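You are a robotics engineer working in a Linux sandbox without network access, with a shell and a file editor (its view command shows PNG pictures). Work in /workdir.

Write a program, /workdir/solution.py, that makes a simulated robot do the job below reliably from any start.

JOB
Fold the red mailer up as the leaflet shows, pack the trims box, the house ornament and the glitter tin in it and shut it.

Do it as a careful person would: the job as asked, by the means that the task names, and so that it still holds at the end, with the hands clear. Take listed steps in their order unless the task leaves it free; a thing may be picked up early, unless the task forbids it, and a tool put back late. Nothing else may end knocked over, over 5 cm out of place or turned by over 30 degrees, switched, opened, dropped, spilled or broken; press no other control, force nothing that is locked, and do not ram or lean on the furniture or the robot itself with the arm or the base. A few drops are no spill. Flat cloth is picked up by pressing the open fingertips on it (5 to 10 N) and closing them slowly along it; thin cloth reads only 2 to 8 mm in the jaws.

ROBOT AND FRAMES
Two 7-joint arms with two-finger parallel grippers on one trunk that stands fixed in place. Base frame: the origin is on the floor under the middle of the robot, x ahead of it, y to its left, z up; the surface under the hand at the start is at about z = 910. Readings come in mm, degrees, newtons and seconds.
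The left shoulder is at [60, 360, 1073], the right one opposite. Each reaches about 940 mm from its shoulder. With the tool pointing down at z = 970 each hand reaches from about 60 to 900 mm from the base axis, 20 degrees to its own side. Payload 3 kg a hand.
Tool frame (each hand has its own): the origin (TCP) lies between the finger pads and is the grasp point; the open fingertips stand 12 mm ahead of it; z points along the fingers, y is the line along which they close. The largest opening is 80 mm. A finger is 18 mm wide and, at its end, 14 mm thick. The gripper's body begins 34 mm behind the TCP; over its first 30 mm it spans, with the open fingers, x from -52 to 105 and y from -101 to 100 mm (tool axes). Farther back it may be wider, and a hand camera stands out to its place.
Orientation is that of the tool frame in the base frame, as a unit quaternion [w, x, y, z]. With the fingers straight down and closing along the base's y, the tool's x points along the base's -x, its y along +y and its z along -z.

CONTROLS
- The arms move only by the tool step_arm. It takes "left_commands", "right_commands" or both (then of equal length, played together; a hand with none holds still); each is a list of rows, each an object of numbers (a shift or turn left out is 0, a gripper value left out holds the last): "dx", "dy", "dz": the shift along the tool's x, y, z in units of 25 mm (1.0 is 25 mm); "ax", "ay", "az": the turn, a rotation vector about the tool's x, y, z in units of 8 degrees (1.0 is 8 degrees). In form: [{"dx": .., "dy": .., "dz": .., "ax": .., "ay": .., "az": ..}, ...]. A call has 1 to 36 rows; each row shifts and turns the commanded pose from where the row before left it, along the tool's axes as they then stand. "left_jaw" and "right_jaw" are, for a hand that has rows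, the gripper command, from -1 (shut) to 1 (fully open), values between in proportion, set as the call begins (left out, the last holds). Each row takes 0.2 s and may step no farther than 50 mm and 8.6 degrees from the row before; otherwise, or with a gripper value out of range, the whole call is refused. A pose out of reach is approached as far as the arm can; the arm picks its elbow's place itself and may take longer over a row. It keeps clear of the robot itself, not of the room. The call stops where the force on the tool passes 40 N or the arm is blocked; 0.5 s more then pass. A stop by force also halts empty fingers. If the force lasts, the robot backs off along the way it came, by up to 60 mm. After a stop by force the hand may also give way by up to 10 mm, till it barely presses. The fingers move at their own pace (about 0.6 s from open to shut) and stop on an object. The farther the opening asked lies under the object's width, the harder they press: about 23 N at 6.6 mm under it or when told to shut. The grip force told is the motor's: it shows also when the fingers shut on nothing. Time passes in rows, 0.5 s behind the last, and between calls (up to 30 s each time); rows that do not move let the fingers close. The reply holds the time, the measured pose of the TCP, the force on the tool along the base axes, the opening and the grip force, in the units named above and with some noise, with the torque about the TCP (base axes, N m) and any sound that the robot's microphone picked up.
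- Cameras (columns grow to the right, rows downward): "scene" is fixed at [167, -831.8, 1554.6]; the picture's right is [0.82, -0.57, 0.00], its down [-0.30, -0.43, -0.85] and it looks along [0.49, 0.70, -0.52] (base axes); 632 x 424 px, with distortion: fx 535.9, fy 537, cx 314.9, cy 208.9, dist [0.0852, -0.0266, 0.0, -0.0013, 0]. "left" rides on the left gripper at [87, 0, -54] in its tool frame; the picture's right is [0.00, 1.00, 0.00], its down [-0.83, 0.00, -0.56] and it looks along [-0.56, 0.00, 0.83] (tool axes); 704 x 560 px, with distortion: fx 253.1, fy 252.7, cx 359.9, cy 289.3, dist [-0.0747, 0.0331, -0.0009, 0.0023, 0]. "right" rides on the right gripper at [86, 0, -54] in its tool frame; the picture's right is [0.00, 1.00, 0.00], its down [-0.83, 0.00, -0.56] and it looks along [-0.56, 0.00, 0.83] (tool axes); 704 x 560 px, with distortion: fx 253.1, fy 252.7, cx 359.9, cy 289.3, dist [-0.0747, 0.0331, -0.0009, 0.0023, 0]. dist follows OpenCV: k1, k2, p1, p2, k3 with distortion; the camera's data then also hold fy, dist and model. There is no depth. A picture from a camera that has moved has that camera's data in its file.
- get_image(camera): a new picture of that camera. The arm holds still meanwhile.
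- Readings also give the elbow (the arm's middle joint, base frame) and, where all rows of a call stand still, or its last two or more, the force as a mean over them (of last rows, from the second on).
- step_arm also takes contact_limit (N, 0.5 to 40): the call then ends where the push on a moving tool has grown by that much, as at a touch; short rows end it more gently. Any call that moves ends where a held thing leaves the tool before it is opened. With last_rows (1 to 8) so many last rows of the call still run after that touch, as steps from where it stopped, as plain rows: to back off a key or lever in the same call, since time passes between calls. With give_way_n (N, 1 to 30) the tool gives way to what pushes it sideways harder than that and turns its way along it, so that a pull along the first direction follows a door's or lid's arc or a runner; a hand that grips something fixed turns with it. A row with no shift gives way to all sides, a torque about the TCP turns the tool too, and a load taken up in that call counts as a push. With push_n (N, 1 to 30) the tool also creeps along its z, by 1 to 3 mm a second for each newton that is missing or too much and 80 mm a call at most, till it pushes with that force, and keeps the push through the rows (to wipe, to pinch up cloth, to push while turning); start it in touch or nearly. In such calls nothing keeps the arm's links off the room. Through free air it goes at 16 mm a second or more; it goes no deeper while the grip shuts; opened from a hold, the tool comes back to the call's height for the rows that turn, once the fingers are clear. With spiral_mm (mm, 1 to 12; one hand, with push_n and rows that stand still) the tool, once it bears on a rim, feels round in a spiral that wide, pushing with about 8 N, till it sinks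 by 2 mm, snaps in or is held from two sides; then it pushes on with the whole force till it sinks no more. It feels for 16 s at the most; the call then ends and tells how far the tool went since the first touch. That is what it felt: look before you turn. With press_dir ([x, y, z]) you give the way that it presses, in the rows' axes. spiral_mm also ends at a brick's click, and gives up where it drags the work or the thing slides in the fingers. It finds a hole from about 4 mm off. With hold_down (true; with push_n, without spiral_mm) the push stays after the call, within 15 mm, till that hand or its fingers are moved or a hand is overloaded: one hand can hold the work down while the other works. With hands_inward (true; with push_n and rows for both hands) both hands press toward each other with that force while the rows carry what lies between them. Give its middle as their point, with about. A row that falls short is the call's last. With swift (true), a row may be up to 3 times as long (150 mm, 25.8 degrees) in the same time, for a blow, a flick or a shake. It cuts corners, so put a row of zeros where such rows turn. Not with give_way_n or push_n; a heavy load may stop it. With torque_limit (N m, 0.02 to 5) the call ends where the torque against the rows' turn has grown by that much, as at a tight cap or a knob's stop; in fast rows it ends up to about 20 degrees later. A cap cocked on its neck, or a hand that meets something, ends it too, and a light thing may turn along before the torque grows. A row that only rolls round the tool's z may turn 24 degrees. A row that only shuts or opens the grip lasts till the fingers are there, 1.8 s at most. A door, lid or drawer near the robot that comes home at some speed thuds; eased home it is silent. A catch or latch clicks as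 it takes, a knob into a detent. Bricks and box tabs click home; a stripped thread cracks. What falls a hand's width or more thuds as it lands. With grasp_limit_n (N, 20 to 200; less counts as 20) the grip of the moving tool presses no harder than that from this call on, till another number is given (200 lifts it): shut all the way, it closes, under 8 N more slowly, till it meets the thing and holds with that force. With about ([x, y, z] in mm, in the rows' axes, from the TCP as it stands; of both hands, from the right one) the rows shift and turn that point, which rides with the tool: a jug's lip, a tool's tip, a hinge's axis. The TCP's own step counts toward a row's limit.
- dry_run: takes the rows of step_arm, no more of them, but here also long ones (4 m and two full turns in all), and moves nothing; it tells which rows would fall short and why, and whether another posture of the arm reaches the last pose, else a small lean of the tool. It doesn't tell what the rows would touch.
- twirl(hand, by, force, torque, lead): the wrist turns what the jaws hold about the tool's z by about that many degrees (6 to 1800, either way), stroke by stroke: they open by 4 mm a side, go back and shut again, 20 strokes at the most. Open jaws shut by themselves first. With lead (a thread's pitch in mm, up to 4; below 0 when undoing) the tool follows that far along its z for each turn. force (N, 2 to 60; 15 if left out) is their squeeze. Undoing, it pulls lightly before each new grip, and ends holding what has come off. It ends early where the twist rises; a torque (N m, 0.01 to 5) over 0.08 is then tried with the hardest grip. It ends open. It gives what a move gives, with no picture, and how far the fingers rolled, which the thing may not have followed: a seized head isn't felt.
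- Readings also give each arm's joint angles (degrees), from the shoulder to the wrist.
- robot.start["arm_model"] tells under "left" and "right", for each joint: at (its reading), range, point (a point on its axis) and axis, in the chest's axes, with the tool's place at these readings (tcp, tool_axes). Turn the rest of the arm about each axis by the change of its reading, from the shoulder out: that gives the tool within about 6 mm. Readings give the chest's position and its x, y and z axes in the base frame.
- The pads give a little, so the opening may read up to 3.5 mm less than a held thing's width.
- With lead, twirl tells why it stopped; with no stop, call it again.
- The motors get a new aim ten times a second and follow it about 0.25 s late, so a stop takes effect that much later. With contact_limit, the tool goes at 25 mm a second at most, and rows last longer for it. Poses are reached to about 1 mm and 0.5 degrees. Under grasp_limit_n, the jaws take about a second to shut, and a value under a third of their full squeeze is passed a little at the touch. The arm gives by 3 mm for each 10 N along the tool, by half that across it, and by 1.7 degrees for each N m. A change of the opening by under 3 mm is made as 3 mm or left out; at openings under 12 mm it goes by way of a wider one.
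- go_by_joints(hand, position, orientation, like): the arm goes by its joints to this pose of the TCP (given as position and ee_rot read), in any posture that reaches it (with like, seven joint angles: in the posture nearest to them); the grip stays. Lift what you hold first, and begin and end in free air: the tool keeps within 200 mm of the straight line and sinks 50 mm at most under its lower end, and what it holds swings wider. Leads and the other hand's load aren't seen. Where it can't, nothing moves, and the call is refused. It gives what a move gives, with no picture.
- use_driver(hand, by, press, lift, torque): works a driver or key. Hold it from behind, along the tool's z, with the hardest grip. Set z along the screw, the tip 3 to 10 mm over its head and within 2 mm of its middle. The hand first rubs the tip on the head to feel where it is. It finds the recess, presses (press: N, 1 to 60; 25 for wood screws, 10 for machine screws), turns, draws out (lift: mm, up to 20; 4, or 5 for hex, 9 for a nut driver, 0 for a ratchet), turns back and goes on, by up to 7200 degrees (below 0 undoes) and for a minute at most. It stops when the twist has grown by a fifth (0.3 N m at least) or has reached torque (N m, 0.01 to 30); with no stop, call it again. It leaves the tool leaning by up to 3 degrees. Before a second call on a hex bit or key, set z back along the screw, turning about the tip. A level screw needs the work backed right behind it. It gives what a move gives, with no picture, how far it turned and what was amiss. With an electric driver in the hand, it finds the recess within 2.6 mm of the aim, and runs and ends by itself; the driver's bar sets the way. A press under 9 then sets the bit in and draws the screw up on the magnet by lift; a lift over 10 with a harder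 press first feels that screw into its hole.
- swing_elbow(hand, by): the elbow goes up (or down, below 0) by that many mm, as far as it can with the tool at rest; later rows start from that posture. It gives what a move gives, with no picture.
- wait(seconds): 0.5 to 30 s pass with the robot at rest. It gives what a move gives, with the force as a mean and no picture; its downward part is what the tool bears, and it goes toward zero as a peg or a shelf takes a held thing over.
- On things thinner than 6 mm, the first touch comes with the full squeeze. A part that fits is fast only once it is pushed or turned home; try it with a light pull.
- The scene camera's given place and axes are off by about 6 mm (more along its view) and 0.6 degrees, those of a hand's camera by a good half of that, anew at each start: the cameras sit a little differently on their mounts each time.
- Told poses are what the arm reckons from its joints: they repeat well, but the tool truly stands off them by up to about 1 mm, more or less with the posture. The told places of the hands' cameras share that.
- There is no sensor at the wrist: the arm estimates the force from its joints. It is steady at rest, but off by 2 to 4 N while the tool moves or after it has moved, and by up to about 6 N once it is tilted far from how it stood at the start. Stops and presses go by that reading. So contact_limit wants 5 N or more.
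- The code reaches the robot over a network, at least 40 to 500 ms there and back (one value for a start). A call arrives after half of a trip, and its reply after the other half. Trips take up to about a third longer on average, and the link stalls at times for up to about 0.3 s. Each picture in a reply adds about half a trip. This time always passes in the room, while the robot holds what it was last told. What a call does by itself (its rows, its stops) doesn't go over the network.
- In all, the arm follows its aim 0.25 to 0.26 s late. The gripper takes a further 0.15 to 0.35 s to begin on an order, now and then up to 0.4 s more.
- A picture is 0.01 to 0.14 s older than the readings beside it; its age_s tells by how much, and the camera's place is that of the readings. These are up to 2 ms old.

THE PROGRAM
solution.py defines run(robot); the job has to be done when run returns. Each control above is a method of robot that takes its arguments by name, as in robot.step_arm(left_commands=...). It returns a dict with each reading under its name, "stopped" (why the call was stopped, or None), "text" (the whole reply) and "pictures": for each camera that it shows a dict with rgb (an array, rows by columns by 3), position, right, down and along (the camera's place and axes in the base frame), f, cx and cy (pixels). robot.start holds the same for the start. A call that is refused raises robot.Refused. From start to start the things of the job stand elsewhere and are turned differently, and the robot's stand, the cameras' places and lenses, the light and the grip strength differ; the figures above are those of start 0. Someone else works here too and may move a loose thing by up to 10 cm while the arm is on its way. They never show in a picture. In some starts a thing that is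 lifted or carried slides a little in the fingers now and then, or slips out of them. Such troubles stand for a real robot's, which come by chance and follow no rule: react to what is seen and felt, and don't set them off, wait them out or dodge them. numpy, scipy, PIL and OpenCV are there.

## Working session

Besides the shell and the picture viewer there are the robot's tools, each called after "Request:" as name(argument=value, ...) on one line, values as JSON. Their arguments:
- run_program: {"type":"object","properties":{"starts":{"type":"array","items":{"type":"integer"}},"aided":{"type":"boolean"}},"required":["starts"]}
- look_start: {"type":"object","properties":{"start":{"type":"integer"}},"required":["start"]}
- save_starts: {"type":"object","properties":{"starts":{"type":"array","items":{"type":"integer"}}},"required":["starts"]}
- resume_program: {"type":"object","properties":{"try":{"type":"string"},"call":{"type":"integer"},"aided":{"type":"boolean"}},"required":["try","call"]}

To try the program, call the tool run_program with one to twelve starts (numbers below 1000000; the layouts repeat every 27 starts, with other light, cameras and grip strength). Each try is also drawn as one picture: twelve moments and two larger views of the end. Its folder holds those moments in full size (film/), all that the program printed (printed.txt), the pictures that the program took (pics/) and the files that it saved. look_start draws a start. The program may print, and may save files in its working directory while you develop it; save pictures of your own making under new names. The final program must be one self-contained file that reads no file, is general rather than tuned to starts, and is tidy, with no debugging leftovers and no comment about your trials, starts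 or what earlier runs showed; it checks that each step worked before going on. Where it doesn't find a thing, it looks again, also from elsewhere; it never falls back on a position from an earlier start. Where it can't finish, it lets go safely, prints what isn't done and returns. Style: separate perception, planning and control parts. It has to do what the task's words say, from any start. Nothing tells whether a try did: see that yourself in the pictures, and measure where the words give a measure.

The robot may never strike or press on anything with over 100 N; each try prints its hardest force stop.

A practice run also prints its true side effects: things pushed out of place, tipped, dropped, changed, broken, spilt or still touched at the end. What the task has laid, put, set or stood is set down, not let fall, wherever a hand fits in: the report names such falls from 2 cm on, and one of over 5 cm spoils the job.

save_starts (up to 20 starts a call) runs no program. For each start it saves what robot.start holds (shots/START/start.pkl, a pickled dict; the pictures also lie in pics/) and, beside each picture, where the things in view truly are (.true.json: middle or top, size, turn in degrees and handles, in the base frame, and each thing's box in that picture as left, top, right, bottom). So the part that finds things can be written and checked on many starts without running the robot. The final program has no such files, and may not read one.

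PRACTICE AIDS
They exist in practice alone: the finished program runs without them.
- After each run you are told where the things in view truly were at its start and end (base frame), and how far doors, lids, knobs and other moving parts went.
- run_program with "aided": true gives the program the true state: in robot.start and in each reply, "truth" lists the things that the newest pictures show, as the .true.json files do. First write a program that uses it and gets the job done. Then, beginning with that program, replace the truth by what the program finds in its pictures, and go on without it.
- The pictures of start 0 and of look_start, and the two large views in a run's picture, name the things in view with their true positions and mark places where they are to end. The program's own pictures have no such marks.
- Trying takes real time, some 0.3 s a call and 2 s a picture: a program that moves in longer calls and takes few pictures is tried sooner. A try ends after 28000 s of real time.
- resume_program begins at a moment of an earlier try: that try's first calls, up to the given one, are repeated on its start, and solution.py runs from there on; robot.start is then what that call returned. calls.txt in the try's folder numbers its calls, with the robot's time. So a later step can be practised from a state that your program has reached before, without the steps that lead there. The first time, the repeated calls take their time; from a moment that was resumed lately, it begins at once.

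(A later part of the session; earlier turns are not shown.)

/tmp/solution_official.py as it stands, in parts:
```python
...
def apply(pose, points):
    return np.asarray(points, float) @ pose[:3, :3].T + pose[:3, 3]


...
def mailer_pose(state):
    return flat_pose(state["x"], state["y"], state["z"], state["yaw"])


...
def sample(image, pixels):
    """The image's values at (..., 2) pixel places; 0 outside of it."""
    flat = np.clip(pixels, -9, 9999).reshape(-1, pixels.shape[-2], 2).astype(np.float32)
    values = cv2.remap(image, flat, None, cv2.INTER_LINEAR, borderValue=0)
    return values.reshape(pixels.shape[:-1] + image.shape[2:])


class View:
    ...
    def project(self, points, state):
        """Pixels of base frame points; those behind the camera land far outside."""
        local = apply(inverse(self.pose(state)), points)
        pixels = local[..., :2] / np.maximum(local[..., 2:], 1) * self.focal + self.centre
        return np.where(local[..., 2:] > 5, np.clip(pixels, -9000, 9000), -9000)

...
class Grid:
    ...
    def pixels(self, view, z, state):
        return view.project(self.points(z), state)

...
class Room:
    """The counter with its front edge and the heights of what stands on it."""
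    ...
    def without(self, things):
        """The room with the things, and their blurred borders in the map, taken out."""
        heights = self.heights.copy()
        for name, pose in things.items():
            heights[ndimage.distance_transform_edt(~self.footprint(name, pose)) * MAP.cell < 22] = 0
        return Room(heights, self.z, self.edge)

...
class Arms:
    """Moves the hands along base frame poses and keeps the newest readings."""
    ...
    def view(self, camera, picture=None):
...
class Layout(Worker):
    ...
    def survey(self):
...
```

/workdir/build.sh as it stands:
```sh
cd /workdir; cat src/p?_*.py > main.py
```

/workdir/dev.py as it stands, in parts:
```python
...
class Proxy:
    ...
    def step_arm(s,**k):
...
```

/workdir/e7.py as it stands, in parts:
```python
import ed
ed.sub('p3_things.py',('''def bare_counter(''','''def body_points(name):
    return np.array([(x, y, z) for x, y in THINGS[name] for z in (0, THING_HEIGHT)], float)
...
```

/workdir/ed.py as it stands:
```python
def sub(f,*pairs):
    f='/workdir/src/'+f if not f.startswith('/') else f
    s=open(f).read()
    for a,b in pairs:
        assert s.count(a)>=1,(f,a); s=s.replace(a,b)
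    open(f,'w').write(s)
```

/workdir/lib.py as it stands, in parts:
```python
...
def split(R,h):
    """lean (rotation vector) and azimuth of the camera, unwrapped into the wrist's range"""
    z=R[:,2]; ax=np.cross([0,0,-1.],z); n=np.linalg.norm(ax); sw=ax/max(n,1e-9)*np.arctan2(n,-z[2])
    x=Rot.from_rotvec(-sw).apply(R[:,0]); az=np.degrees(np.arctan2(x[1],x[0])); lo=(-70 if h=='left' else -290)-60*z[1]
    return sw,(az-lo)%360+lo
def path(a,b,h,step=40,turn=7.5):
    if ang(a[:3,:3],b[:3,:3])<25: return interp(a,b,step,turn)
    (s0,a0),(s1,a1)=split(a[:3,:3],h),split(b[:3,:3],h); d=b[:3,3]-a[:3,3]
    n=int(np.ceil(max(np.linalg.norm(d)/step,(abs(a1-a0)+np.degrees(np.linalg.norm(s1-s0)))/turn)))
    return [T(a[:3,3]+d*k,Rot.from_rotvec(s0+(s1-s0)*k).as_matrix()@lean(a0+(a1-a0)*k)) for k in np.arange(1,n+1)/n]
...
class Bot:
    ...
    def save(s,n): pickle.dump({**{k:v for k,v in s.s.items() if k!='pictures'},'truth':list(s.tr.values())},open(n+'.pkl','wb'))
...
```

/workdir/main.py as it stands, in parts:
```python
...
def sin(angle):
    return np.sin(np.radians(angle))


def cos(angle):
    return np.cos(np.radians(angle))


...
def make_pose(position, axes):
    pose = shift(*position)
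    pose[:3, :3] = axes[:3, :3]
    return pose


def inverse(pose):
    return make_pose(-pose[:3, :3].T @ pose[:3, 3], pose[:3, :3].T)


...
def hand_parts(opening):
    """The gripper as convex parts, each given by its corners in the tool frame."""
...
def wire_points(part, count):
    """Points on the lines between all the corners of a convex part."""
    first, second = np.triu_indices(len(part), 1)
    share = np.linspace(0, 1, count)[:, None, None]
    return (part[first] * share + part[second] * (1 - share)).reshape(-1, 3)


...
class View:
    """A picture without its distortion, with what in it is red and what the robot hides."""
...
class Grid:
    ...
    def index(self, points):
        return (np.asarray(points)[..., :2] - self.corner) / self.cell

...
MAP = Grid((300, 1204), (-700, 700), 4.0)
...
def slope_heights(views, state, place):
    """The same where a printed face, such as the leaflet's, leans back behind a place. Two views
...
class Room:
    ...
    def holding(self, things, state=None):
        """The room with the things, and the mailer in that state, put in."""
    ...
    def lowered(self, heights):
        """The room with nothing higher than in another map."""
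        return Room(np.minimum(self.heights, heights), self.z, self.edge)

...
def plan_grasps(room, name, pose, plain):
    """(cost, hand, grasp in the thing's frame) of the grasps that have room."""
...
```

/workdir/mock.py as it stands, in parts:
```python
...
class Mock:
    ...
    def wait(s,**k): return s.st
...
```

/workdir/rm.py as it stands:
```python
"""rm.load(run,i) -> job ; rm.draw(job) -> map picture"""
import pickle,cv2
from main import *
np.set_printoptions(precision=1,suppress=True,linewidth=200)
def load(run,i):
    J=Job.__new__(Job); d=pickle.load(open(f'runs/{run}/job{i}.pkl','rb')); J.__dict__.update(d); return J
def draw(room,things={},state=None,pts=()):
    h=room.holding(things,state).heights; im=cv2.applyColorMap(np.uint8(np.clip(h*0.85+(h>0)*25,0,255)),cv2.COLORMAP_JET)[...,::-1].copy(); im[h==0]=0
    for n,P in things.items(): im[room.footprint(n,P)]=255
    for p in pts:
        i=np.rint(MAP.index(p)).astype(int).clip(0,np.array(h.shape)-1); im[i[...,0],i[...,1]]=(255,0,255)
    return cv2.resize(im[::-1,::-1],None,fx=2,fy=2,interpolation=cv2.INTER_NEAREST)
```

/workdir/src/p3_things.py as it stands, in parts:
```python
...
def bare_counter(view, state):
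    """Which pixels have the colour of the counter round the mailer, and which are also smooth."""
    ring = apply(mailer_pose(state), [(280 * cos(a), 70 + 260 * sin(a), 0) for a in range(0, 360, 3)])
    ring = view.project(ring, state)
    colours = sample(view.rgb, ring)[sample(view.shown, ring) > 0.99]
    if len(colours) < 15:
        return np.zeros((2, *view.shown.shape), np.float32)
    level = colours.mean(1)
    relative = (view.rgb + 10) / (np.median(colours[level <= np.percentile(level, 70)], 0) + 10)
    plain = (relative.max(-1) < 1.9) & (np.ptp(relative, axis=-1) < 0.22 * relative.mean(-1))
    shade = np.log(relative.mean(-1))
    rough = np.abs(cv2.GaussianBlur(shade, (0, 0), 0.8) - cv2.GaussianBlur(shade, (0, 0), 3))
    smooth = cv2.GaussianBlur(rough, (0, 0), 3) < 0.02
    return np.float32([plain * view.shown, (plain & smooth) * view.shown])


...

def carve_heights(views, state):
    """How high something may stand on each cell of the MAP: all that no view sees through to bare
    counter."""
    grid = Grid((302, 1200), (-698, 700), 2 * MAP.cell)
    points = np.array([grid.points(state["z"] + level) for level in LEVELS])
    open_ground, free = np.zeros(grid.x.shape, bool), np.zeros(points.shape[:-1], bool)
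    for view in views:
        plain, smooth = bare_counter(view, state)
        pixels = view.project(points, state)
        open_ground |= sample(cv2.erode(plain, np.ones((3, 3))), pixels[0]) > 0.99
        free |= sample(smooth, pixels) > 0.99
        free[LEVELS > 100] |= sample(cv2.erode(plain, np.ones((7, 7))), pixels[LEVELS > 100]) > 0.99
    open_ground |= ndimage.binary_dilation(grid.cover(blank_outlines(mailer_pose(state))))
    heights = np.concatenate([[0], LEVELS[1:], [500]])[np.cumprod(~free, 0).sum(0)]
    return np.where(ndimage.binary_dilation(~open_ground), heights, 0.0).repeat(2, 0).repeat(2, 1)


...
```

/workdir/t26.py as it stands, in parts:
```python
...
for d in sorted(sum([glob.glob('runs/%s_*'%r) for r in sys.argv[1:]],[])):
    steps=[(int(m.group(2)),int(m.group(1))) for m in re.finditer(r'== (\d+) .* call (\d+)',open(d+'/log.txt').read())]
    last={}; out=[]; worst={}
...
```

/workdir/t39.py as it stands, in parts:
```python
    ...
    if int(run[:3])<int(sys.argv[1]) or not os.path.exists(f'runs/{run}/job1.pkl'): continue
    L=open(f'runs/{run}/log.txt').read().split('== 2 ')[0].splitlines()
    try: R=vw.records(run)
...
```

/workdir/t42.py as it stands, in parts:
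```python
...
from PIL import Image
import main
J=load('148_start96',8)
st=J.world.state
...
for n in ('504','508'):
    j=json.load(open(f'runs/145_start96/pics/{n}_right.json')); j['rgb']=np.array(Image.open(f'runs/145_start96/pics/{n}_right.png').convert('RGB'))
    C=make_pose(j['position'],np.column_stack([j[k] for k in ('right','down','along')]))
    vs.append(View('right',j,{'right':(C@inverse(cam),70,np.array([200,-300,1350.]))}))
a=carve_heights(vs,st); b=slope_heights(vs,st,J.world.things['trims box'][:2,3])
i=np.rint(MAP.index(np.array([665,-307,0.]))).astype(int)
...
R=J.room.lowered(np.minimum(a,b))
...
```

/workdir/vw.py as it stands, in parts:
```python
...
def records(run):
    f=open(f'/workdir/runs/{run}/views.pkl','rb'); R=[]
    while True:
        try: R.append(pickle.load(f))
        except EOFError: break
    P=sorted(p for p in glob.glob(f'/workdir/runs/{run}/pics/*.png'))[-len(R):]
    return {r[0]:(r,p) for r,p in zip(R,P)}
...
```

View /workdir/m1.png

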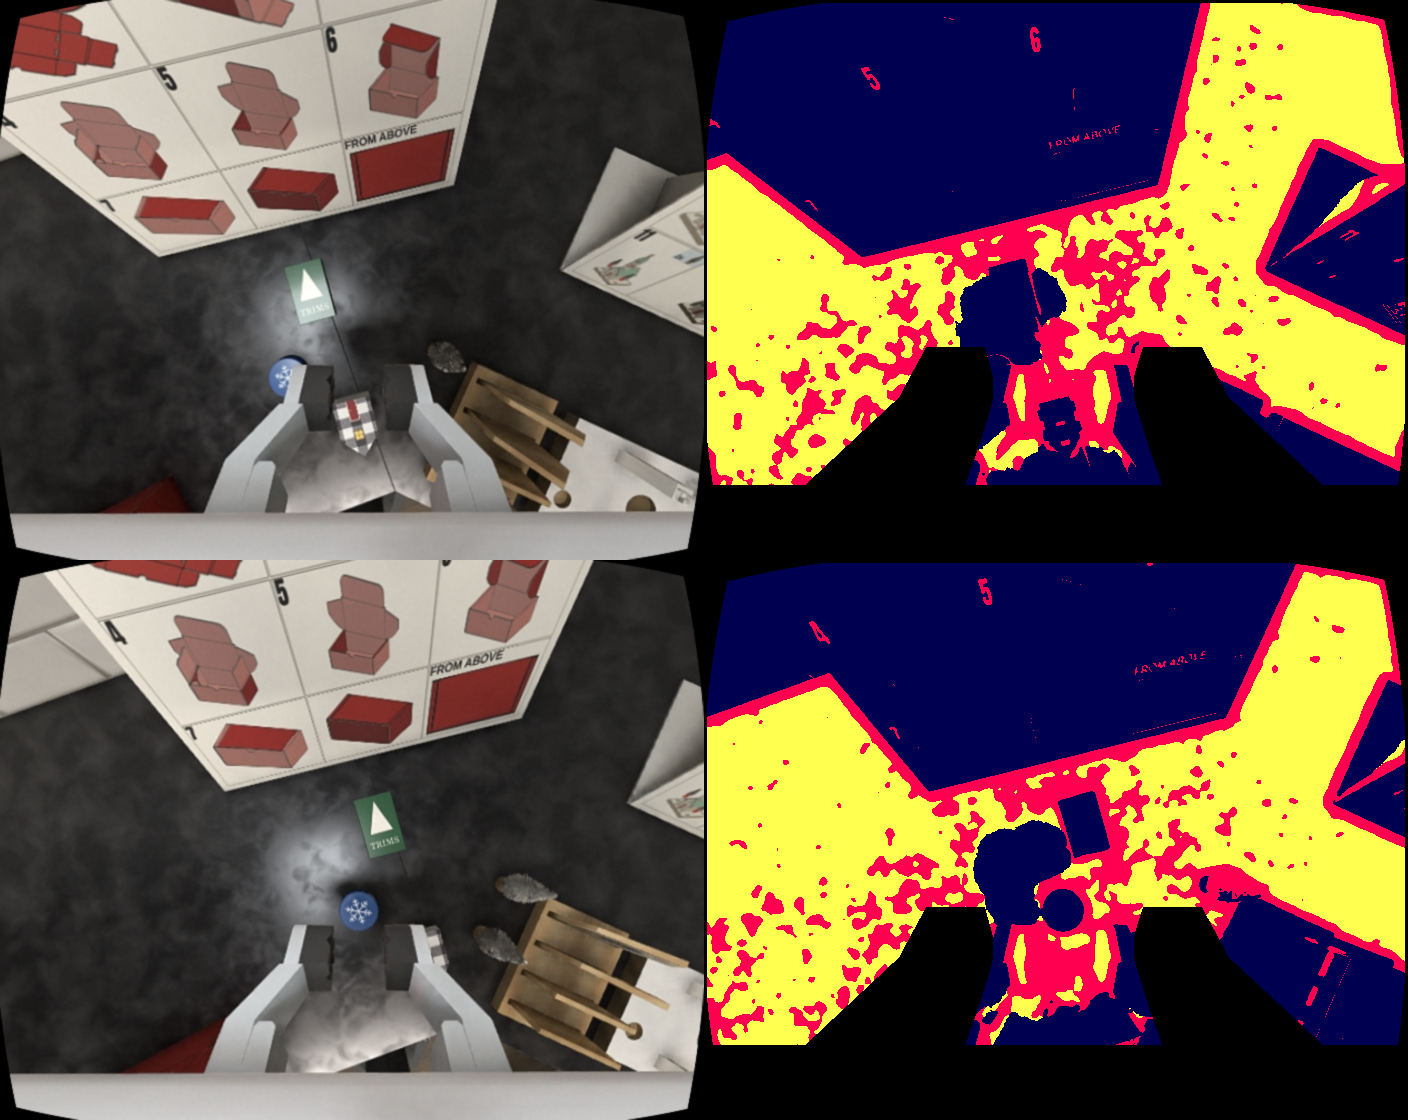

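```bash
cd /workdir; cat > solution.py <<'E'
import sys; sys.path.insert(0,'/workdir')
import numpy as np
def run(robot):
    s=robot.start
    from scipy.spatial.transform import Rotation as R
    M=R.from_quat(np.roll(s['right_ee_rot'],-1)).as_matrix()
    d=50*M[:,2]+np.array([0,0,-45.])
    t=M.T@d/25/10
    r=robot.step_arm(right_commands=[dict(dx=float(t[0]),dy=float(t[1]),dz=float(t[2]))]*10,contact_limit=12)
    print(r['text'])
    r=robot.wait(seconds=0.5)
    print(r['text'])
E
cat >> t42.py <<'E'
pl=[]
for v in vs:
    ring = apply(mailer_pose(st), [(280 * cos(a), 70 + 260 * sin(a), 0) for a in range(0, 360, 3)])
    ring = v.project(ring, st); colours = sample(v.rgb, ring)[sample(v.shown, ring) > 0.99]; level = colours.mean(1)
    relative = (v.rgb + 10) / (np.median(colours[level <= np.percentile(level, 70)], 0) + 10)
    shade = np.log(relative.mean(-1))
    rough = np.abs(cv2.GaussianBlur(shade, (0, 0), 0.8) - cv2.GaussianBlur(shade, (0, 0), 3))
    r3=cv2.GaussianBlur(rough,(0,0),3)
    fine=cv2.GaussianBlur(np.abs(shade-cv2.GaussianBlur(shade,(0,0),1.2)),(0,0),2.5)
    def col(a,t): return np.stack([a>t[0],a>t[1],a>t[2]],-1)*255
    pl.append(np.uint8(np.hstack([col(r3,(0.03,0.04,0.06)),col(fine,(0.015,0.022,0.03))]))[150:480])
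Image.fromarray(np.vstack(pl)).save('m1.png')
E
python t42.py >/dev/null
```

```text
(no output)
```

Request:
resume_program(try="145_start96", call=568, aided=false)

```text
start 96: the program ran to its end; ended at 856 s after 2 calls; force stops 0; side effects: church tree0 is still touched; picture: runs/149_start96/film.png
truly, at the start (base frame, mm): red mailer middle [728.0, 101.0, 911.0], turned 65.0 degrees; trims box middle [853.0, -226.0, 919.0], turned -95.0 degrees; red mailer inside top [724.0, 103.0, 913.0], turned 65.0 degrees; house ornament middle [662.0, -224.0, 919.0], turned 85.0 degrees; glitter tin middle [771.0, -134.0, 919.0], turned 156.0 degrees; window wall middle [542.0, -340.0, 949.0], turned -135.0 degrees; window wall middle [572.0, -370.0, 949.0], turned -135.0 degrees; red door gable middle [602.0, -400.0, 975.0], turned -135.0 degrees; red mailer right lid wing middle [618.0, 276.0, 911.0], turned to 0.0 degrees (shut 90.0, open 0.0); blue window gable middle [631.0, -429.0, 975.0], turned -135.0 degrees; snowy tree middle [665.0, -307.0, 957.0], turned -90.0 degrees; wall holder middle [587.0, -385.0, 919.0], turned -135.0 degrees; red mailer lid middle [570.0, 175.0, 911.0], turned to -0.0 degrees (shut 90.0, open 0.0); red mailer right back ear middle [700.0, 245.0, 911.0], turned to 0.0 degrees (shut 90.0, open 0.0); red mailer back wall middle [648.0, 138.0, 911.0], turned to -0.0 degrees (shut 90.0, open 0.0); red mailer tuck flap middle [495.0, 210.0, 911.0], turned to -0.0 degrees (shut 90.0, open 0.0)
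truly, at the end (base frame, mm): red mailer middle [615.0, 130.0, 911.0], turned -82.0 degrees; trims box middle [611.0, 185.0, 922.0], turned -84.0 degrees; red mailer inside top [619.0, 130.0, 913.0], turned -82.0 degrees; house ornament middle [662.0, -224.0, 919.0], turned 85.0 degrees; glitter tin middle [756.0, -161.0, 919.0], turned 150.0 degrees; snowy tree middle [665.0, -307.0, 957.0], turned -90.0 degrees; snowy tree middle [718.0, -360.0, 957.0], turned -90.0 degrees; window wall middle [542.0, -340.0, 949.0], turned -135.0 degrees; window wall middle [572.0, -370.0, 949.0], turned -135.0 degrees; wall holder middle [587.0, -385.0, 919.0], turned -135.0 degrees; red door gable middle [602.0, -400.0, 975.0], turned -135.0 degrees; blue window gable middle [631.0, -429.0, 975.0], turned -135.0 degrees; red mailer right lid wing middle [686.0, 27.0, 1032.0], turned to -0.9 degrees (shut 90.0, open 0.0); red mailer right outer wall middle [629.0, 32.0, 946.0], turned to 89.6 degrees (shut 90.0, open 0.0); red mailer right wall top middle [628.0, 36.0, 980.0], turned to 89.3 degrees (shut 90.0, open 0.0); red mailer right front ear middle [598.0, 31.0, 944.0], turned to 89.5 degrees (shut 90.0, open 0.0)
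truly, parts that move: red mailer right lid wing turns from 90 (shut) to 0 (open) degrees: 0 at the start, -1.1 to 1.1 on the way, -0.9 at the end; red mailer lid turns from 90 (shut) to 0 (open) degrees: -0 at the start, -0.4 to 8.9 on the way, 0.2 at the end; red mailer right back ear turns from 90 (shut) to 0 (open) degrees: 0 at the start, -22.1 to 135.1 on the way, 89.5 at the end; red mailer back wall turns from 90 (shut) to 0 (open) degrees: -0 at the start, -0.4 to 146.6 on the way, 89.1 at the end; red mailer tuck flap turns from 90 (shut) to 0 (open) degrees: -0 at the start, -0.1 to 1.5 on the way, 1.2 at the end; red mailer left wall top turns from 90 (shut) to 0 (open) degrees: 0 at the start, 0 to 98.9 on the way, 89 at the end; red mailer left outer wall turns from 90 (shut) to 0 (open) degrees: -0 at the start, -2.2 to 90.4 on the way, 89.6 at the end; red mailer left inner wall turns from 90 (shut) to 0 (open) degrees: 0 at the start, 0 to 109.7 on the way, 90.3 at the end
t: 854.2
left_position: [430.3, 390.6, 1199.8]
left_ee_rot: [0.004, -0.002, 1.0, 0.0]
left_force: [-0.1, 0.1, 0.9]
left_wrist_torque: [0.01, 0.1, 0.14]
left_gripper_width: 30.2
left_finger_force: 0.0
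left_joint angles: [-2.3, -34.3, -1.9, 132.6, -1.0, 81.3, -3.5]
left_elbow: [-49.9, 357.9, 1381.1]
right_position: [665.3, -224.8, 968.5]
right_ee_rot: [0.062, 0.042, 0.997, -0.01]
right_force: [0.6, -0.1, 0.0]
right_wrist_torque: [-0.29, -0.04, -0.12]
right_gripper_width: 70.3
right_finger_force: 0.0
right_joint angles: [13.9, 15.9, -0.9, 115.3, -4.2, 42.4, 20.9]
right_elbow: [220.9, -320.9, 1353.9]
right joints allow a turn about the tool's z of: [100.0, -260.0]
chest position: [-0.0, 0.1, 1072.9]
chest axes: [[1.0, 0.0, 0.0001], [0.0, 1.0, -0.0001], [-0.0001, 0.0001, 1.0]]
stopped in row 7 (right hand): the force on the tool changed by as much as was asked; the commanded pose now lies on the row's line, as far along as the tool got
t: 855.4
left_position: [430.3, 390.6, 1199.7]
left_ee_rot: [0.004, -0.002, 1.0, 0.0]
left_force: [0.0, 0.0, 0.9]
left_mean force: [-0.03, 0.01, 0.83]
left_wrist_torque: [0.02, 0.1, 0.12]
left_gripper_width: 30.2
left_finger_force: 0.0
left_joint angles: [-2.3, -34.3, -1.9, 132.6, -1.0, 81.3, -3.5]
left_elbow: [-49.9, 357.9, 1381.1]
right_position: [664.5, -224.6, 969.0]
right_ee_rot: [0.061, 0.042, 0.997, -0.007]
right_force: [1.1, -0.2, 0.7]
right_mean force: [1.06, -0.19, 0.56]
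right_wrist_torque: [-0.32, 0.1, -0.05]
right_gripper_width: 70.3
right_finger_force: 0.0
right_joint angles: [13.7, 15.7, -0.7, 115.3, -3.6, 42.5, 20.5]
right_elbow: [221.1, -322.2, 1355.2]
chest position: [-0.0, -0.0, 1072.9]
chest axes: [[1.0, 0.0, 0.0001], [0.0, 1.0, 0.0], [-0.0001, 0.0, 1.0]]
```

View /workdir/m1.png

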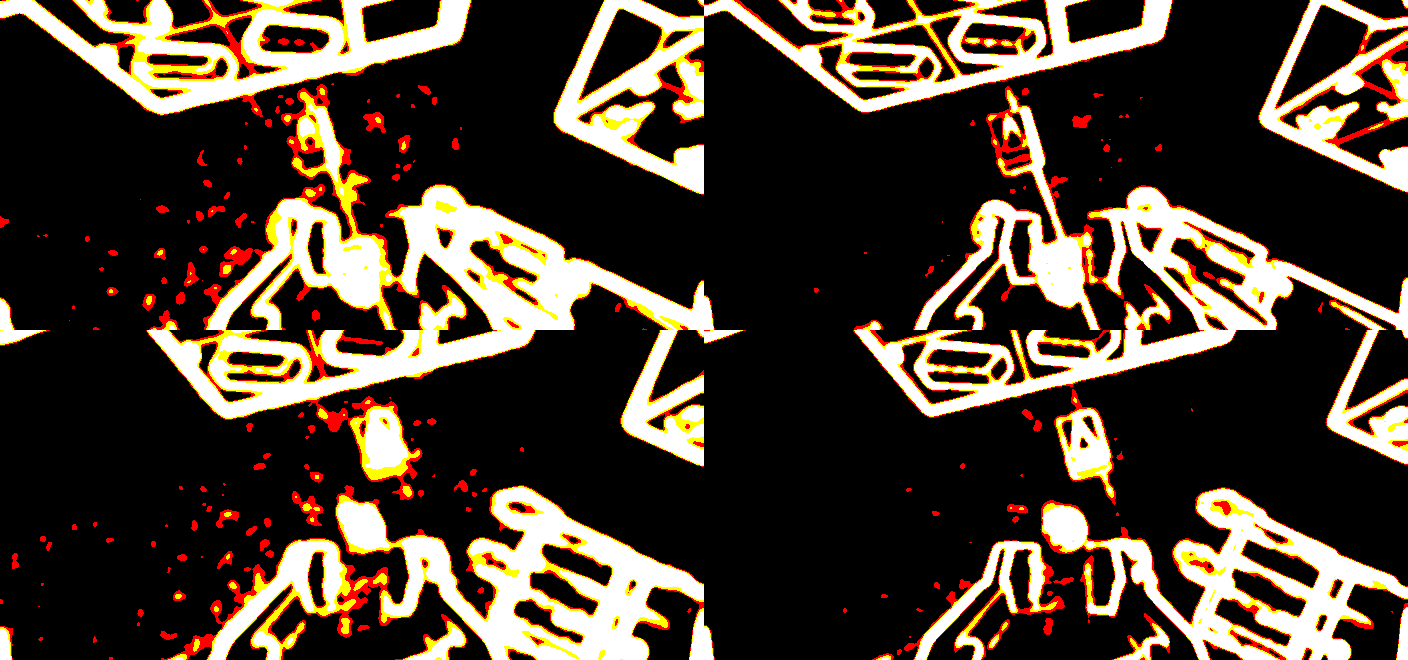

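```bash
cd /workdir; ls shots | tr '\n' ' '; ls shots/15 shots/15/pics 2>/dev/null | tr '\n' ' '; python - <<'E'
import json,glob
f=glob.glob('shots/15/**/*.true.json',recursive=True); print(f)
j=json.load(open(f[0])); 
it=j if isinstance(j,list) else j
print(str(j)[:600])
E
grep -n "raw" dev.py | head; sed -n 1,40p vw.py
```

```text
0 1 10 11 12 13 14 15 16 17 18 19 2 20 21 22 23 24 25 26 3 4 5 6 7 8 9 shots/15: pics start.pkl  shots/15/pics: 000_left.json 000_left.png 000_left.true.json 000_right.json 000_right.png 000_right.true.json 000_scene.json 000_scene.png 000_scene.true.json ['shots/15/pics/000_scene.true.json', 'shots/15/pics/000_right.true.json', 'shots/15/pics/000_left.true.json']
{'time_s': 0.0, 'things': [{'name': 'red mailer', 'centre': [728.0, 101.0, 911.0], 'size': [196.0, 108.0, 3.0], 'yaw': 65.0, 'tilt': 0, 'foot_top_z': [910.0, 913.0], 'box': [228, 222, 331, 306]}, {'name': 'trims box', 'centre': [853.0, -226.0, 919.0], 'size': [50.0, 80.0, 18.0], 'yaw': -95.0, 'tilt': 0, 'foot_top_z': [910.0, 928.0], 'box': [248, 148, 283, 168]}, {'name': 'red mailer inside', 'top': [724.0, 103.0, 913.0], 'size': [152.0, 81.0], 'yaw': 65.0}, {'name': 'house ornament', 'centre': [662.0, -224.0, 919.0], 'size': [50.0, 75.0, 18.0], 'yaw': 85.0, 'tilt': 0, 'foot_top_z': [910.0, 928
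15:    def __init__(s,r,n=0): s.r=r; s.n=n; s.Refused=r.Refused; s.start=r.start; s.tr={}; s.raw=[(c,p,{k:v for k,v in r.start.items() if k!='pictures'}) for c,p in r.start.get('pictures',{}).items()]; s.last=r.start; s.all=[]; s.note(r.start)
38:        if s.raw is not None: s.raw.append((k['camera'],x['pictures'][k['camera']],{a:b for a,b in s.last.items() if a!='pictures'}))
62:    p=job.arms.robot=Proxy(robot,n); p.job=job; p.raw=None if src else p.raw; W=World
99:        if i==0 and p.raw: pickle.dump((p.raw,p.all),open('survey.pkl','wb')); p.raw=None
"""vw.views(run) -> {call: (View, state, things, truth)} from a dev run"""
import pickle,glob,numpy as np
from PIL import Image
from main import *
def records(run):
    f=open(f'/workdir/runs/{run}/views.pkl','rb'); R=[]
    while True:
        try: R.append(pickle.load(f))
        except EOFError: break
    P=sorted(p for p in glob.glob(f'/workdir/runs/{run}/pics/*.png'))[-len(R):]
    return {r[0]:(r,p) for r,p in zip(R,P)}
def view(rec):
    (n,c,pic,rd,st,th,tr),p=rec
    class Rb: start=rd
    return Arms(Rb).view(c,{**pic,'rgb':np.array(Image.open(p).convert('RGB'))}),st,th,tr
```

```bash
cd /workdir; cat > t43.py <<'E'
import sys,glob,json,os,re
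from rm import *
trees={}
for s in range(27):
    T={}
    for f in glob.glob(f'shots/{s}/pics/*.true.json'):
        for t in json.load(open(f))['things']:
            if 'tree' in t['name']: T[tuple(t['centre'][:2])]=t['size']
    trees[s]=T
if __name__=='__main__':
    print({s:list(T) for s,T in trees.items() if T and s<8}); print(set(tuple(v) for T in trees.values() for v in T.values()))
    bad=0;n=0
    for d in sorted(glob.glob('runs/1[234]*_start*')):
        s=int(d.split('start')[1])%27
        if not os.path.exists(d+'/job1.pkl') or not os.path.exists(d+'/job11.pkl'): continue
        out=[]
        for c in trees[s]:
            r=[]
            for k in (1,11):
                R=load(d[5:],k).room
                near=np.hypot(MAP.x-c[0],MAP.y-c[1])<20
                r.append(int((R.heights[near]>=85).sum()))
            n+=1
            if min(r)<25: out.append((c,r))
        if out: print(d,s,out); bad+=len(out)
    print(bad,n)
E
python t43.py
```

```text
{0: [(568.0, -360.0), (515.0, -307.0)], 1: [(615.0, -407.0)], 2: [(565.0, -257.0), (618.0, -310.0)], 3: [(565.0, -357.0), (618.0, -410.0)], 4: [(615.0, -307.0)], 5: [(565.0, -307.0), (618.0, -360.0)], 6: [(565.0, -307.0), (618.0, -360.0)], 7: [(565.0, -357.0)]}
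{(36.0, 36.0, 95.0)}
runs/129_start64 10 [((668.0, -310.0), [58, 16])]
runs/143_start84 3 [((565.0, -357.0), [20, 20])]
runs/143_start90 9 [((565.0, -257.0), [20, 20])]
3 60
```

```bash
cd /workdir; cp -r src src_bak11; python - <<'E'
import ed
ed.sub('p3_things.py',
('''    """Which pixels have the colour of the counter round the mailer, and which are also smooth."""''',
 '''    """Which pixels have the colour of the counter round the mailer, and how rough the picture is there."""'''),
('''    smooth = cv2.GaussianBlur(rough, (0, 0), 3) < 0.02
    return np.float32([plain * view.shown, (plain & smooth) * view.shown])''',
 '''    return np.float32([plain * view.shown, cv2.GaussianBlur(rough, (0, 0), 3)])'''),
('''def carve_heights(views, state):
    """How high something may stand on each cell of the MAP: all that no view sees through to bare
    counter."""''','''def carve_heights(views, state, roughest=np.inf):
    """How high something may stand on each cell of the MAP: all that no view sees through to bare
    counter. Seen from above, a dark thing differs from that only by being rougher."""'''),
('''        plain, smooth = bare_counter(view, state)''','''        plain, rough = bare_counter(view, state)'''),
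('''sample(cv2.erode(plain, np.ones((3, 3))), pixels[0])''','''sample(cv2.erode(plain * (rough < roughest), np.ones((3, 3))), pixels[0])'''),
('''free |= sample(smooth, pixels)''','''free |= sample(plain * (rough < 0.02), pixels)'''))
E
bash build.sh
cat > t44.py <<'E'
import sys,glob,json,os,re,pickle
from rm import *
from t43 import trees
from multiprocessing import Pool
from PIL import Image
def one(d):
    s=int(d.split('start')[1])%27
    raw,_=pickle.load(open(d+'/survey.pkl','rb'))
    J=load(d[5:],1); st=J.world.state
    vs=[]
    for c,p,rd in raw:
        class Rb: start=rd
        vs.append(Arms(Rb).view(c,p))
    out=[];ims=[]
    for r in (np.inf,0.06,0.045):
        R=Room(carve_heights(vs,st,r),st['z'],J.room.edge).without(J.world.things)
        zone=(MAP.x<900)&(MAP.y>-250)&(MAP.y<380)
        out.append(([int((R.heights[np.hypot(MAP.x-c[0],MAP.y-c[1])<20]>=85).sum()) for c in trees[s]],int((R.heights[zone]>0).sum())))
        ims.append(draw(R)[::2,::2])
    return d,s,out,np.hstack(ims)
if __name__=='__main__':
    ds=[d for d in sorted(glob.glob('runs/143_start*'))+['runs/148_start96','runs/129_start64'] if os.path.exists(d+'/survey.pkl')]
    res=Pool(4).map(one,ds)
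    for r in res: print(*r[:3])
    Image.fromarray(np.vstack([r[3] for r in res[:5]])).save('m1.png')
E
python t44.py
```

```text
runs/143_start84 3 [([20, 38], 380), ([61, 61], 503), ([63, 63], 503)]
runs/143_start85 4 [([62], 0), ([72], 162), ([72], 255)]
runs/143_start86 5 [([44, 38], 328), ([67, 73], 494), ([67, 76], 546)]
runs/143_start87 6 [([42, 51], 370), ([58, 72], 543), ([62, 75], 602)]
runs/143_start88 7 [([74], 320), ([76], 402), ([76], 422)]
runs/143_start89 8 [([50, 47], 64), ([66, 58], 244), ([73, 58], 276)]
runs/143_start90 9 [([0], 477), ([60], 543), ([66], 571)]
runs/143_start91 10 [([42, 52], 632), ([72, 74], 810), ([72, 74], 839)]
runs/143_start92 11 [([57, 74], 495), ([75, 76], 682), ([75, 76], 704)]
runs/143_start93 12 [([54, 48], 407), ([78, 68], 571), ([78, 68], 611)]
runs/143_start94 13 [([58], 338), ([74], 486), ([79], 517)]
runs/143_start95 14 [([56, 49], 152), ([75, 64], 229), ([75, 75], 291)]
runs/148_start96 15 [([67, 62], 0), ([75, 78], 2), ([75, 78], 35)]
runs/129_start64 10 [([32, 58], 619), ([60, 74], 869), ([60, 74], 902)]
```

View /workdir/m1.png

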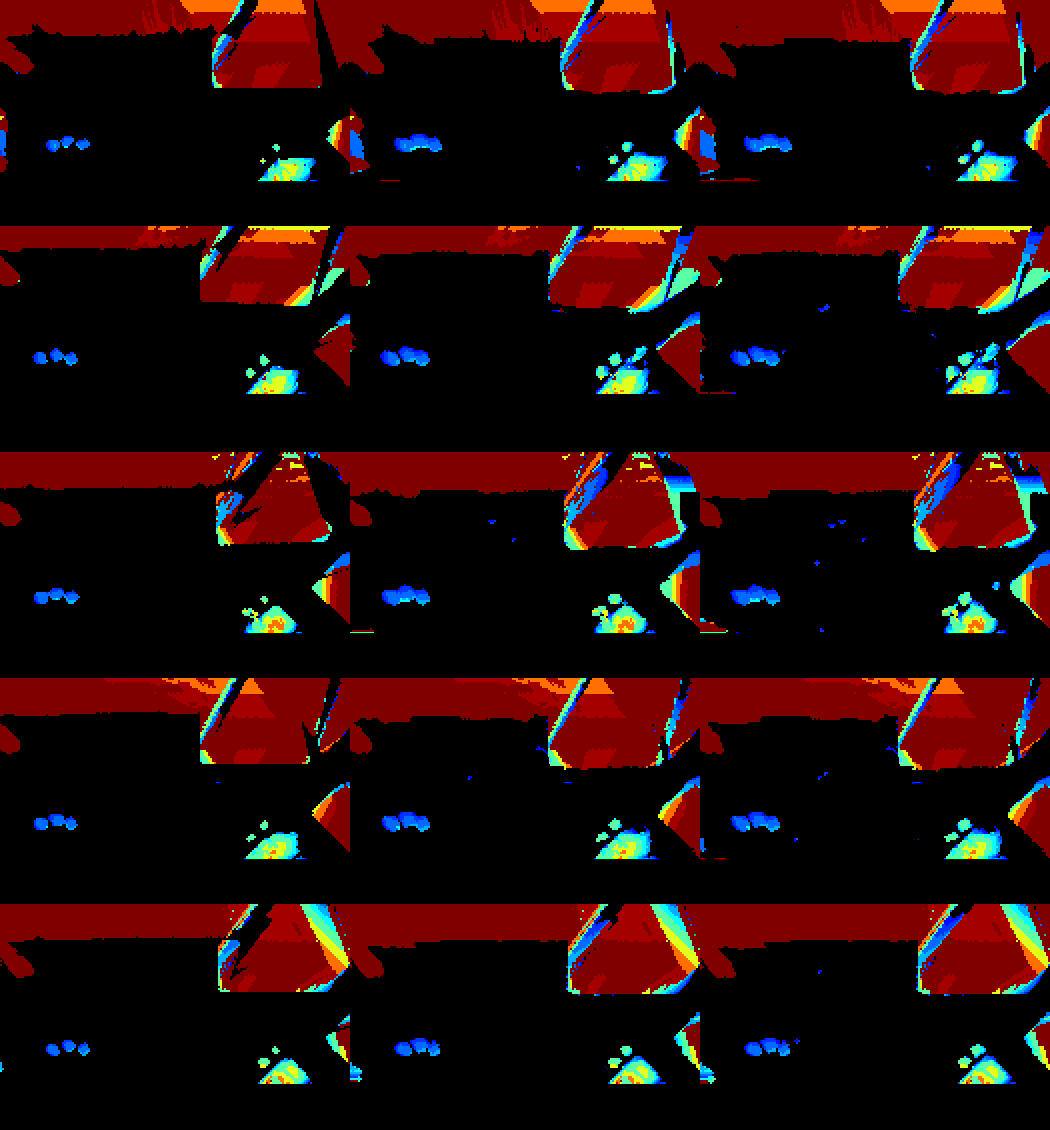

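```bash
cd /workdir; cp src_bak11/p3_things.py src/; python - <<'E'
import ed
ed.sub('p3_things.py',
('''    """Which pixels have the colour of the counter round the mailer, and which are also smooth."""''',
 '''    """Which pixels have the colour of the counter round the mailer, which of these aren't inside a
    rough patch, as a dark thing's are, and which are smooth."""'''),
('''np.zeros((2, *view.shown.shape), np.float32)''','''np.zeros((3, *view.shown.shape), np.float32)'''),
('''    smooth = cv2.GaussianBlur(rough, (0, 0), 3) < 0.02
    return np.float32([plain * view.shown, (plain & smooth) * view.shown])''',
 '''    rough = cv2.GaussianBlur(rough, (0, 0), 3)
    patches = cv2.erode(cv2.dilate(np.uint8(rough > ROUGH), np.ones((CL, CL))), np.ones((ER, ER))) > 0
    return np.float32([plain, plain & ~patches, plain & (rough < 0.02)]) * view.shown'''),
('''        plain, smooth = bare_counter(view, state)''','''        plain, even, smooth = bare_counter(view, state)'''),
('''sample(cv2.erode(plain, np.ones((3, 3))), pixels[0])''','''sample(cv2.erode(even, np.ones((3, 3))), pixels[0])'''))
E
bash build.sh
python - <<'E'
s=open('t44.py').read()
s=s.replace("for r in (np.inf,0.06,0.045):","import main\n    for main.ROUGH,main.CL,main.ER in ((9,1,1),(0.045,5,19),(0.04,7,19),(0.04,5,21)):").replace("carve_heights(vs,st,r)","carve_heights(vs,st)")
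open('t44.py','w').write(s)
E
python t44.py
```

```text
runs/143_start84 3 [([20, 38], 380), ([20, 42], 399), ([50, 63], 425), ([20, 42], 395)]
runs/143_start85 4 [([62], 0), ([72], 10), ([72], 50), ([72], 6)]
runs/143_start86 5 [([44, 38], 328), ([56, 68], 328), ([60, 68], 370), ([56, 68], 328)]
runs/143_start87 6 [([42, 51], 370), ([53, 51], 374), ([57, 69], 388), ([50, 51], 374)]
runs/143_start88 7 [([74], 320), ([74], 324), ([74], 328), ([74], 324)]
runs/143_start89 8 [([50, 47], 64), ([68, 54], 98), ([69, 54], 102), ([68, 54], 78)]
runs/143_start90 9 [([0], 477), ([44], 493), ([63], 497), ([63], 497)]
runs/143_start91 10 [([42, 52], 632), ([70, 62], 642), ([71, 74], 666), ([70, 62], 642)]
runs/143_start92 11 [([57, 74], 495), ([60, 76], 507), ([66, 76], 517), ([63, 76], 509)]
runs/143_start93 12 [([54, 48], 407), ([74, 58], 459), ([76, 68], 471), ([74, 62], 451)]
runs/143_start94 13 [([58], 338), ([58], 372), ([58], 400), ([58], 372)]
runs/143_start95 14 [([56, 49], 152), ([68, 49], 152), ([72, 67], 156), ([67, 49], 152)]
runs/148_start96 15 [([67, 62], 0), ([71, 73], 0), ([73, 73], 0), ([71, 73], 0)]
runs/129_start64 10 [([32, 58], 619), ([54, 66], 677), ([55, 74], 779), ([54, 72], 685)]
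```

View /workdir/m1.png

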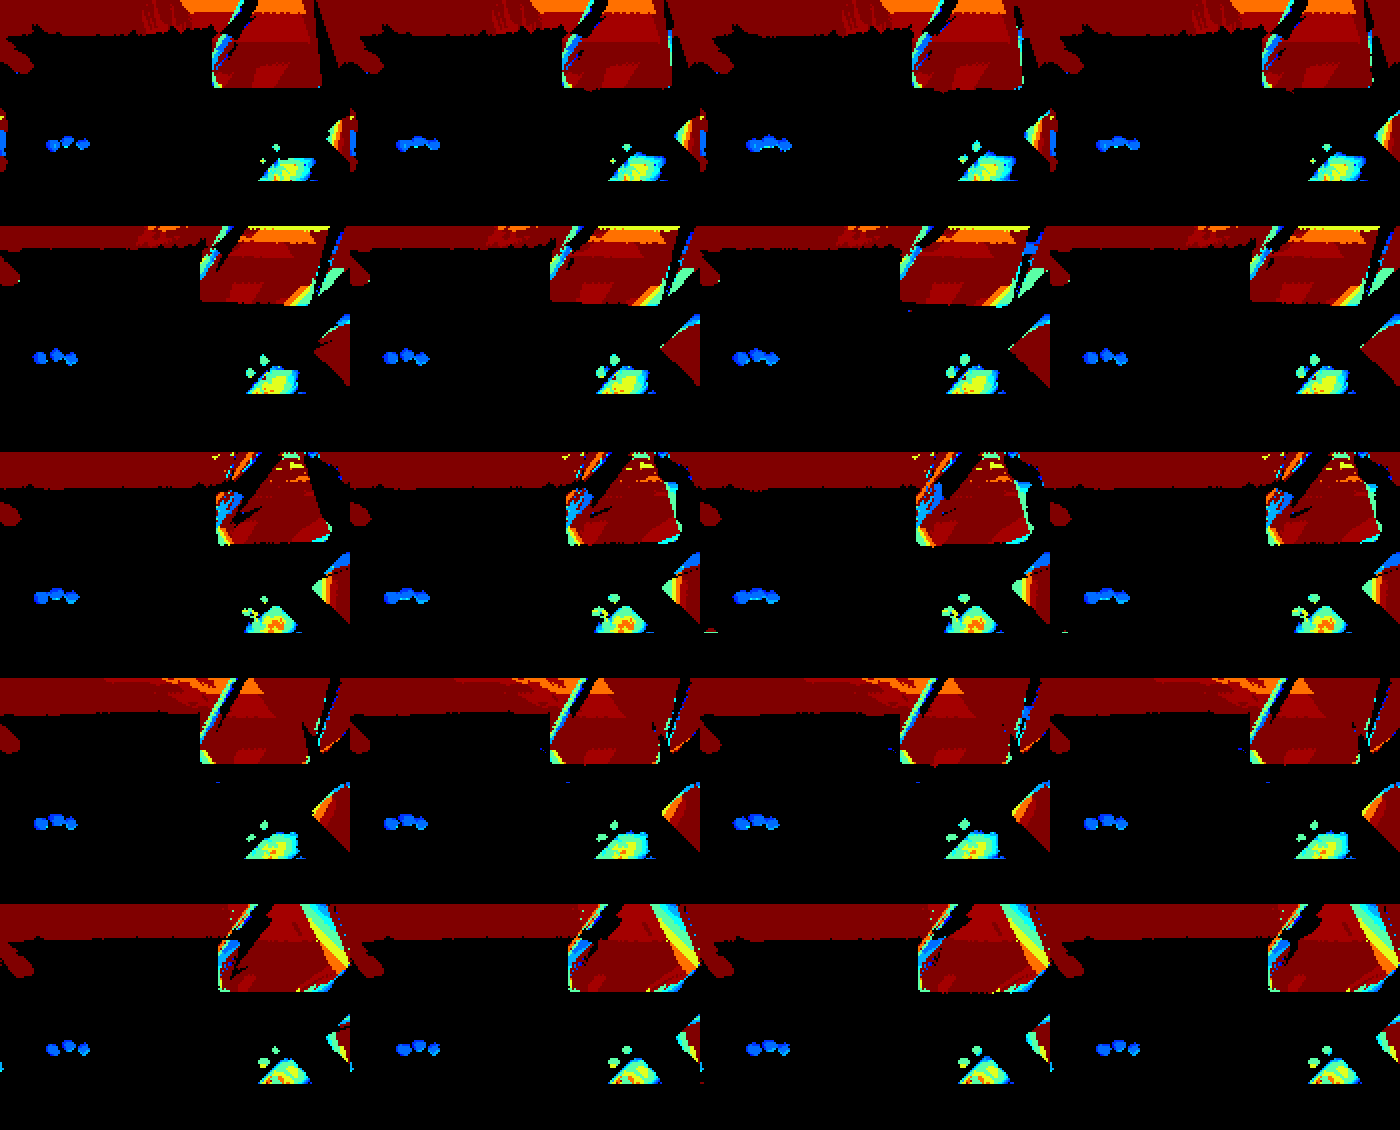

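```bash
cd /workdir; cat > t45.py <<'E'
import sys,glob,json,os,re,pickle
from rm import *
import main, vw
from t43 import trees
from multiprocessing import Pool
from PIL import Image
def hp(cnt):
    def f(opening):
        p=np.vstack([wire_points(part,cnt) for part in hand_parts(opening)]); return p[np.unique(np.round(p/(9,9,12)),axis=0,return_index=True)[1]]
    return f
def one(d):
    s=int(d.split('start')[1])%27
    recs=vw.records(d[5:]); ks=sorted(recs); res=[]
    steps=[(int(m[1]),int(m[2])) for m in re.finditer(r'== (\d+) .* call (\d+)',open(d+'/log.txt').read())]
    down=[k for k in ks if recs[k][0][1]!='scene' and recs[k][0][2]['along'][2]<-0.995]
    for a,b in zip(down,down[1:]):
        if ks.index(b)-ks.index(a)!=1: continue
        i=max([i for i,c in steps if c<=a],default=0)
        if i<1 or not os.path.exists(f'{d}/job{i}.pkl'): continue
        J=load(d[5:],i); (va,st,th,_),(vb,*_)=vw.view(recs[a]),vw.view(recs[b])
        mid=(va.told[:2,3]+vb.told[:2,3])/2
        name=min(th,key=lambda n:np.linalg.norm(th[n][:2,3]-mid))
        sl=slope_heights([va,vb],st,th[name][:2,3]); out=[]
        for main.ROUGH,main.CL,main.ER,cnt in ((9,1,1,5),(0.04,7,19,5),(0.04,7,19,9)):
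            main.hand_points=hp(cnt)
            R=J.room.lowered(np.minimum(carve_heights([va,vb],st),sl))
            RR=R.holding({n:p for n,p in th.items() if n!=name},st)
            g=[plan_grasps(RR,name,th[name],pl) for pl in (True,False)]
            out.append(([int((R.heights[np.hypot(MAP.x-c[0],MAP.y-c[1])<20]>=85).sum()) for c in trees[s]],[len(x) for x in g]))
        res.append(f'{d[5:]} {s} {name[:5]} {out}')
    return res
if __name__=='__main__':
    J=load('148_start96',8); st=J.world.state
    cam=make_pose((86,0,-54),np.column_stack([(0,1,0),(-0.83,0,-0.56),(-0.56,0,0.83)]))
    vs=[]
    for n in ('504','508'):
        j=json.load(open(f'runs/145_start96/pics/{n}_right.json')); j['rgb']=np.array(Image.open(f'runs/145_start96/pics/{n}_right.png').convert('RGB'))
        C=make_pose(j['position'],np.column_stack([j[k] for k in ('right','down','along')]))
        vs.append(View('right',j,{'right':(C@inverse(cam),30,np.array([200,-300,1350.]))}))
    for main.ROUGH,main.CL,main.ER in ((9,1,1),(0.04,7,19)):
        R=J.room.lowered(carve_heights(vs,st)); print('96:',[int((R.heights[np.hypot(MAP.x-c[0],MAP.y-c[1])<20]>=85).sum()) for c in trees[15]])
    ds=[d for d in sorted(glob.glob('runs/1[234]*_start*')) if os.path.exists(d+'/job11.pkl') and os.path.exists(d+'/views.pkl') and os.path.exists(d+'/job1.pkl')]
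    for r in Pool(4).map(one,ds):
        for l in r: print(l)
E
timeout 550 python t45.py
```

```text
96: [53, 61]
96: [67, 61]
129_start61 7 house [([65], [1, 25]), ([68], [1, 25]), ([68], [0, 18])]
129_start62 8 trims [([52, 36], [0, 20]), ([54, 48], [0, 20]), ([54, 48], [0, 20])]
129_start62 8 house [([50, 32], [0, 29]), ([50, 36], [0, 29]), ([50, 36], [0, 28])]
129_start63 9 trims [([48], [0, 25]), ([48], [0, 25]), ([48], [0, 25])]
129_start64 10 trims [([28, 20], [1, 40]), ([32, 58], [1, 40]), ([32, 58], [1, 41])]
129_start64 10 trims [([8, 0], [2, 59]), ([32, 56], [2, 57]), ([32, 56], [2, 57])]
129_start64 10 house [([0, 20], [0, 63]), ([0, 20], [0, 63]), ([0, 20], [0, 67])]
129_start65 11 trims [([42, 38], [0, 31]), ([69, 58], [0, 27]), ([69, 58], [0, 28])]
129_start65 11 trims [([69, 38], [1, 74]), ([69, 48], [1, 73]), ([69, 48], [1, 73])]
129_start65 11 house [([36, 28], [0, 29]), ([42, 36], [0, 29]), ([42, 36], [0, 32])]
129_start66 12 house [([54, 40], [0, 12]), ([58, 50], [0, 11]), ([58, 50], [0, 11])]
129_start66 12 glitt [([54, 36], [0, 23]), ([54, 40], [0, 23]), ([54, 40], [0, 25])]
129_start67 13 trims [([70], [0, 10]), ([70], [0, 10]), ([70], [0, 11])]
129_start67 13 trims [([70], [2, 140]), ([70], [2, 140]), ([70], [2, 140])]
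129_start68 14 house [([71, 64], [0, 14]), ([71, 64], [0, 14]), ([71, 64], [0, 14])]
129_start69 15 trims [([57, 75], [0, 32]), ([61, 77], [0, 32]), ([61, 77], [0, 32])]
129_start69 15 trims [([61, 74], [1, 31]), ([61, 77], [1, 31]), ([61, 77], [1, 31])]
129_start69 15 house [([56, 74], [0, 11]), ([56, 74], [0, 10]), ([56, 74], [0, 3])]
129_start70 16 trims [([5, 49], [1, 77]), ([52, 49], [1, 71]), ([52, 49], [1, 71])]
129_start70 16 glitt [([56, 34], [7, 105]), ([56, 49], [7, 105]), ([56, 49], [7, 107])]
129_start71 17 trims [([57, 39], [0, 0]), ([57, 39], [0, 0]), ([57, 39], [0, 0])]
133_start73 19 trims [([66, 39], [0, 36]), ([66, 39], [0, 36]), ([66, 39], [0, 36])]
133_start74 20 trims [([32, 27], [1, 70]), ([62, 45], [1, 70]), ([62, 45], [1, 70])]
133_start74 20 house [([32, 23], [2, 101]), ([32, 27], [2, 101]), ([32, 27], [2, 104])]
133_start75 21 house [([51, 49], [0, 24]), ([54, 53], [0, 24]), ([54, 53], [0, 24])]
133_start76 22 house [([56], [0, 32]), ([60], [0, 32]), ([60], [0, 33])]
133_start78 24 trims [([51], [0, 30]), ([54], [0, 30]), ([54], [0, 30])]
133_start79 25 trims [([28, 44], [0, 0]), ([28, 54], [0, 0]), ([28, 54], [0, 1])]
133_start79 25 house [([28, 38], [0, 69]), ([28, 42], [0, 69]), ([28, 42], [0, 72])]
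133_start81 0 trims [([40, 61], [0, 0]), ([40, 61], [0, 0]), ([40, 61], [0, 0])]
133_start82 1 trims [([40], [0, 20]), ([48], [0, 20]), ([48], [0, 20])]
143_start87 6 trims [([42, 49], [1, 43]), ([42, 51], [1, 43]), ([42, 51], [1, 44])]
143_start88 7 glitt [([74], [15, 153]), ([74], [15, 153]), ([74], [15, 153])]
143_start89 8 house [([48, 40], [0, 26]), ([50, 47], [0, 26]), ([50, 47], [0, 24])]
143_start90 9 trims [([20], [0, 33]), ([20], [0, 33]), ([20], [0, 33])]
143_start90 9 trims [([20], [0, 34]), ([20], [0, 34]), ([20], [0, 34])]
143_start90 9 trims [([20], [0, 34]), ([20], [0, 34]), ([20], [0, 34])]
143_start91 10 house [([36, 52], [0, 60]), ([39, 52], [0, 56]), ([39, 52], [0, 58])]
143_start92 11 trims [([57, 72], [0, 28]), ([57, 74], [0, 28]), ([57, 74], [0, 29])]
143_start92 11 house [([57, 52], [0, 29]), ([57, 62], [0, 29]), ([57, 62], [0, 31])]
143_start93 12 house [([54, 46], [0, 9]), ([54, 48], [0, 9]), ([54, 48], [0, 9])]
143_start93 12 glitt [([54, 36], [0, 24]), ([54, 46], [0, 24]), ([54, 46], [0, 25])]
143_start94 13 trims [([45], [0, 8]), ([58], [0, 8]), ([58], [0, 10])]
143_start94 13 trims [([43], [0, 55]), ([43], [0, 55]), ([43], [0, 55])]
143_start95 14 house [([40, 26], [0, 20]), ([51, 46], [0, 16]), ([51, 46], [0, 16])]
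143_start95 14 house [([48, 24], [1, 20]), ([51, 46], [1, 20]), ([51, 46], [1, 19])]
143_start95 14 glitt [([4, 26], [22, 247]), ([40, 26], [15, 178]), ([40, 26], [15, 177])]
```

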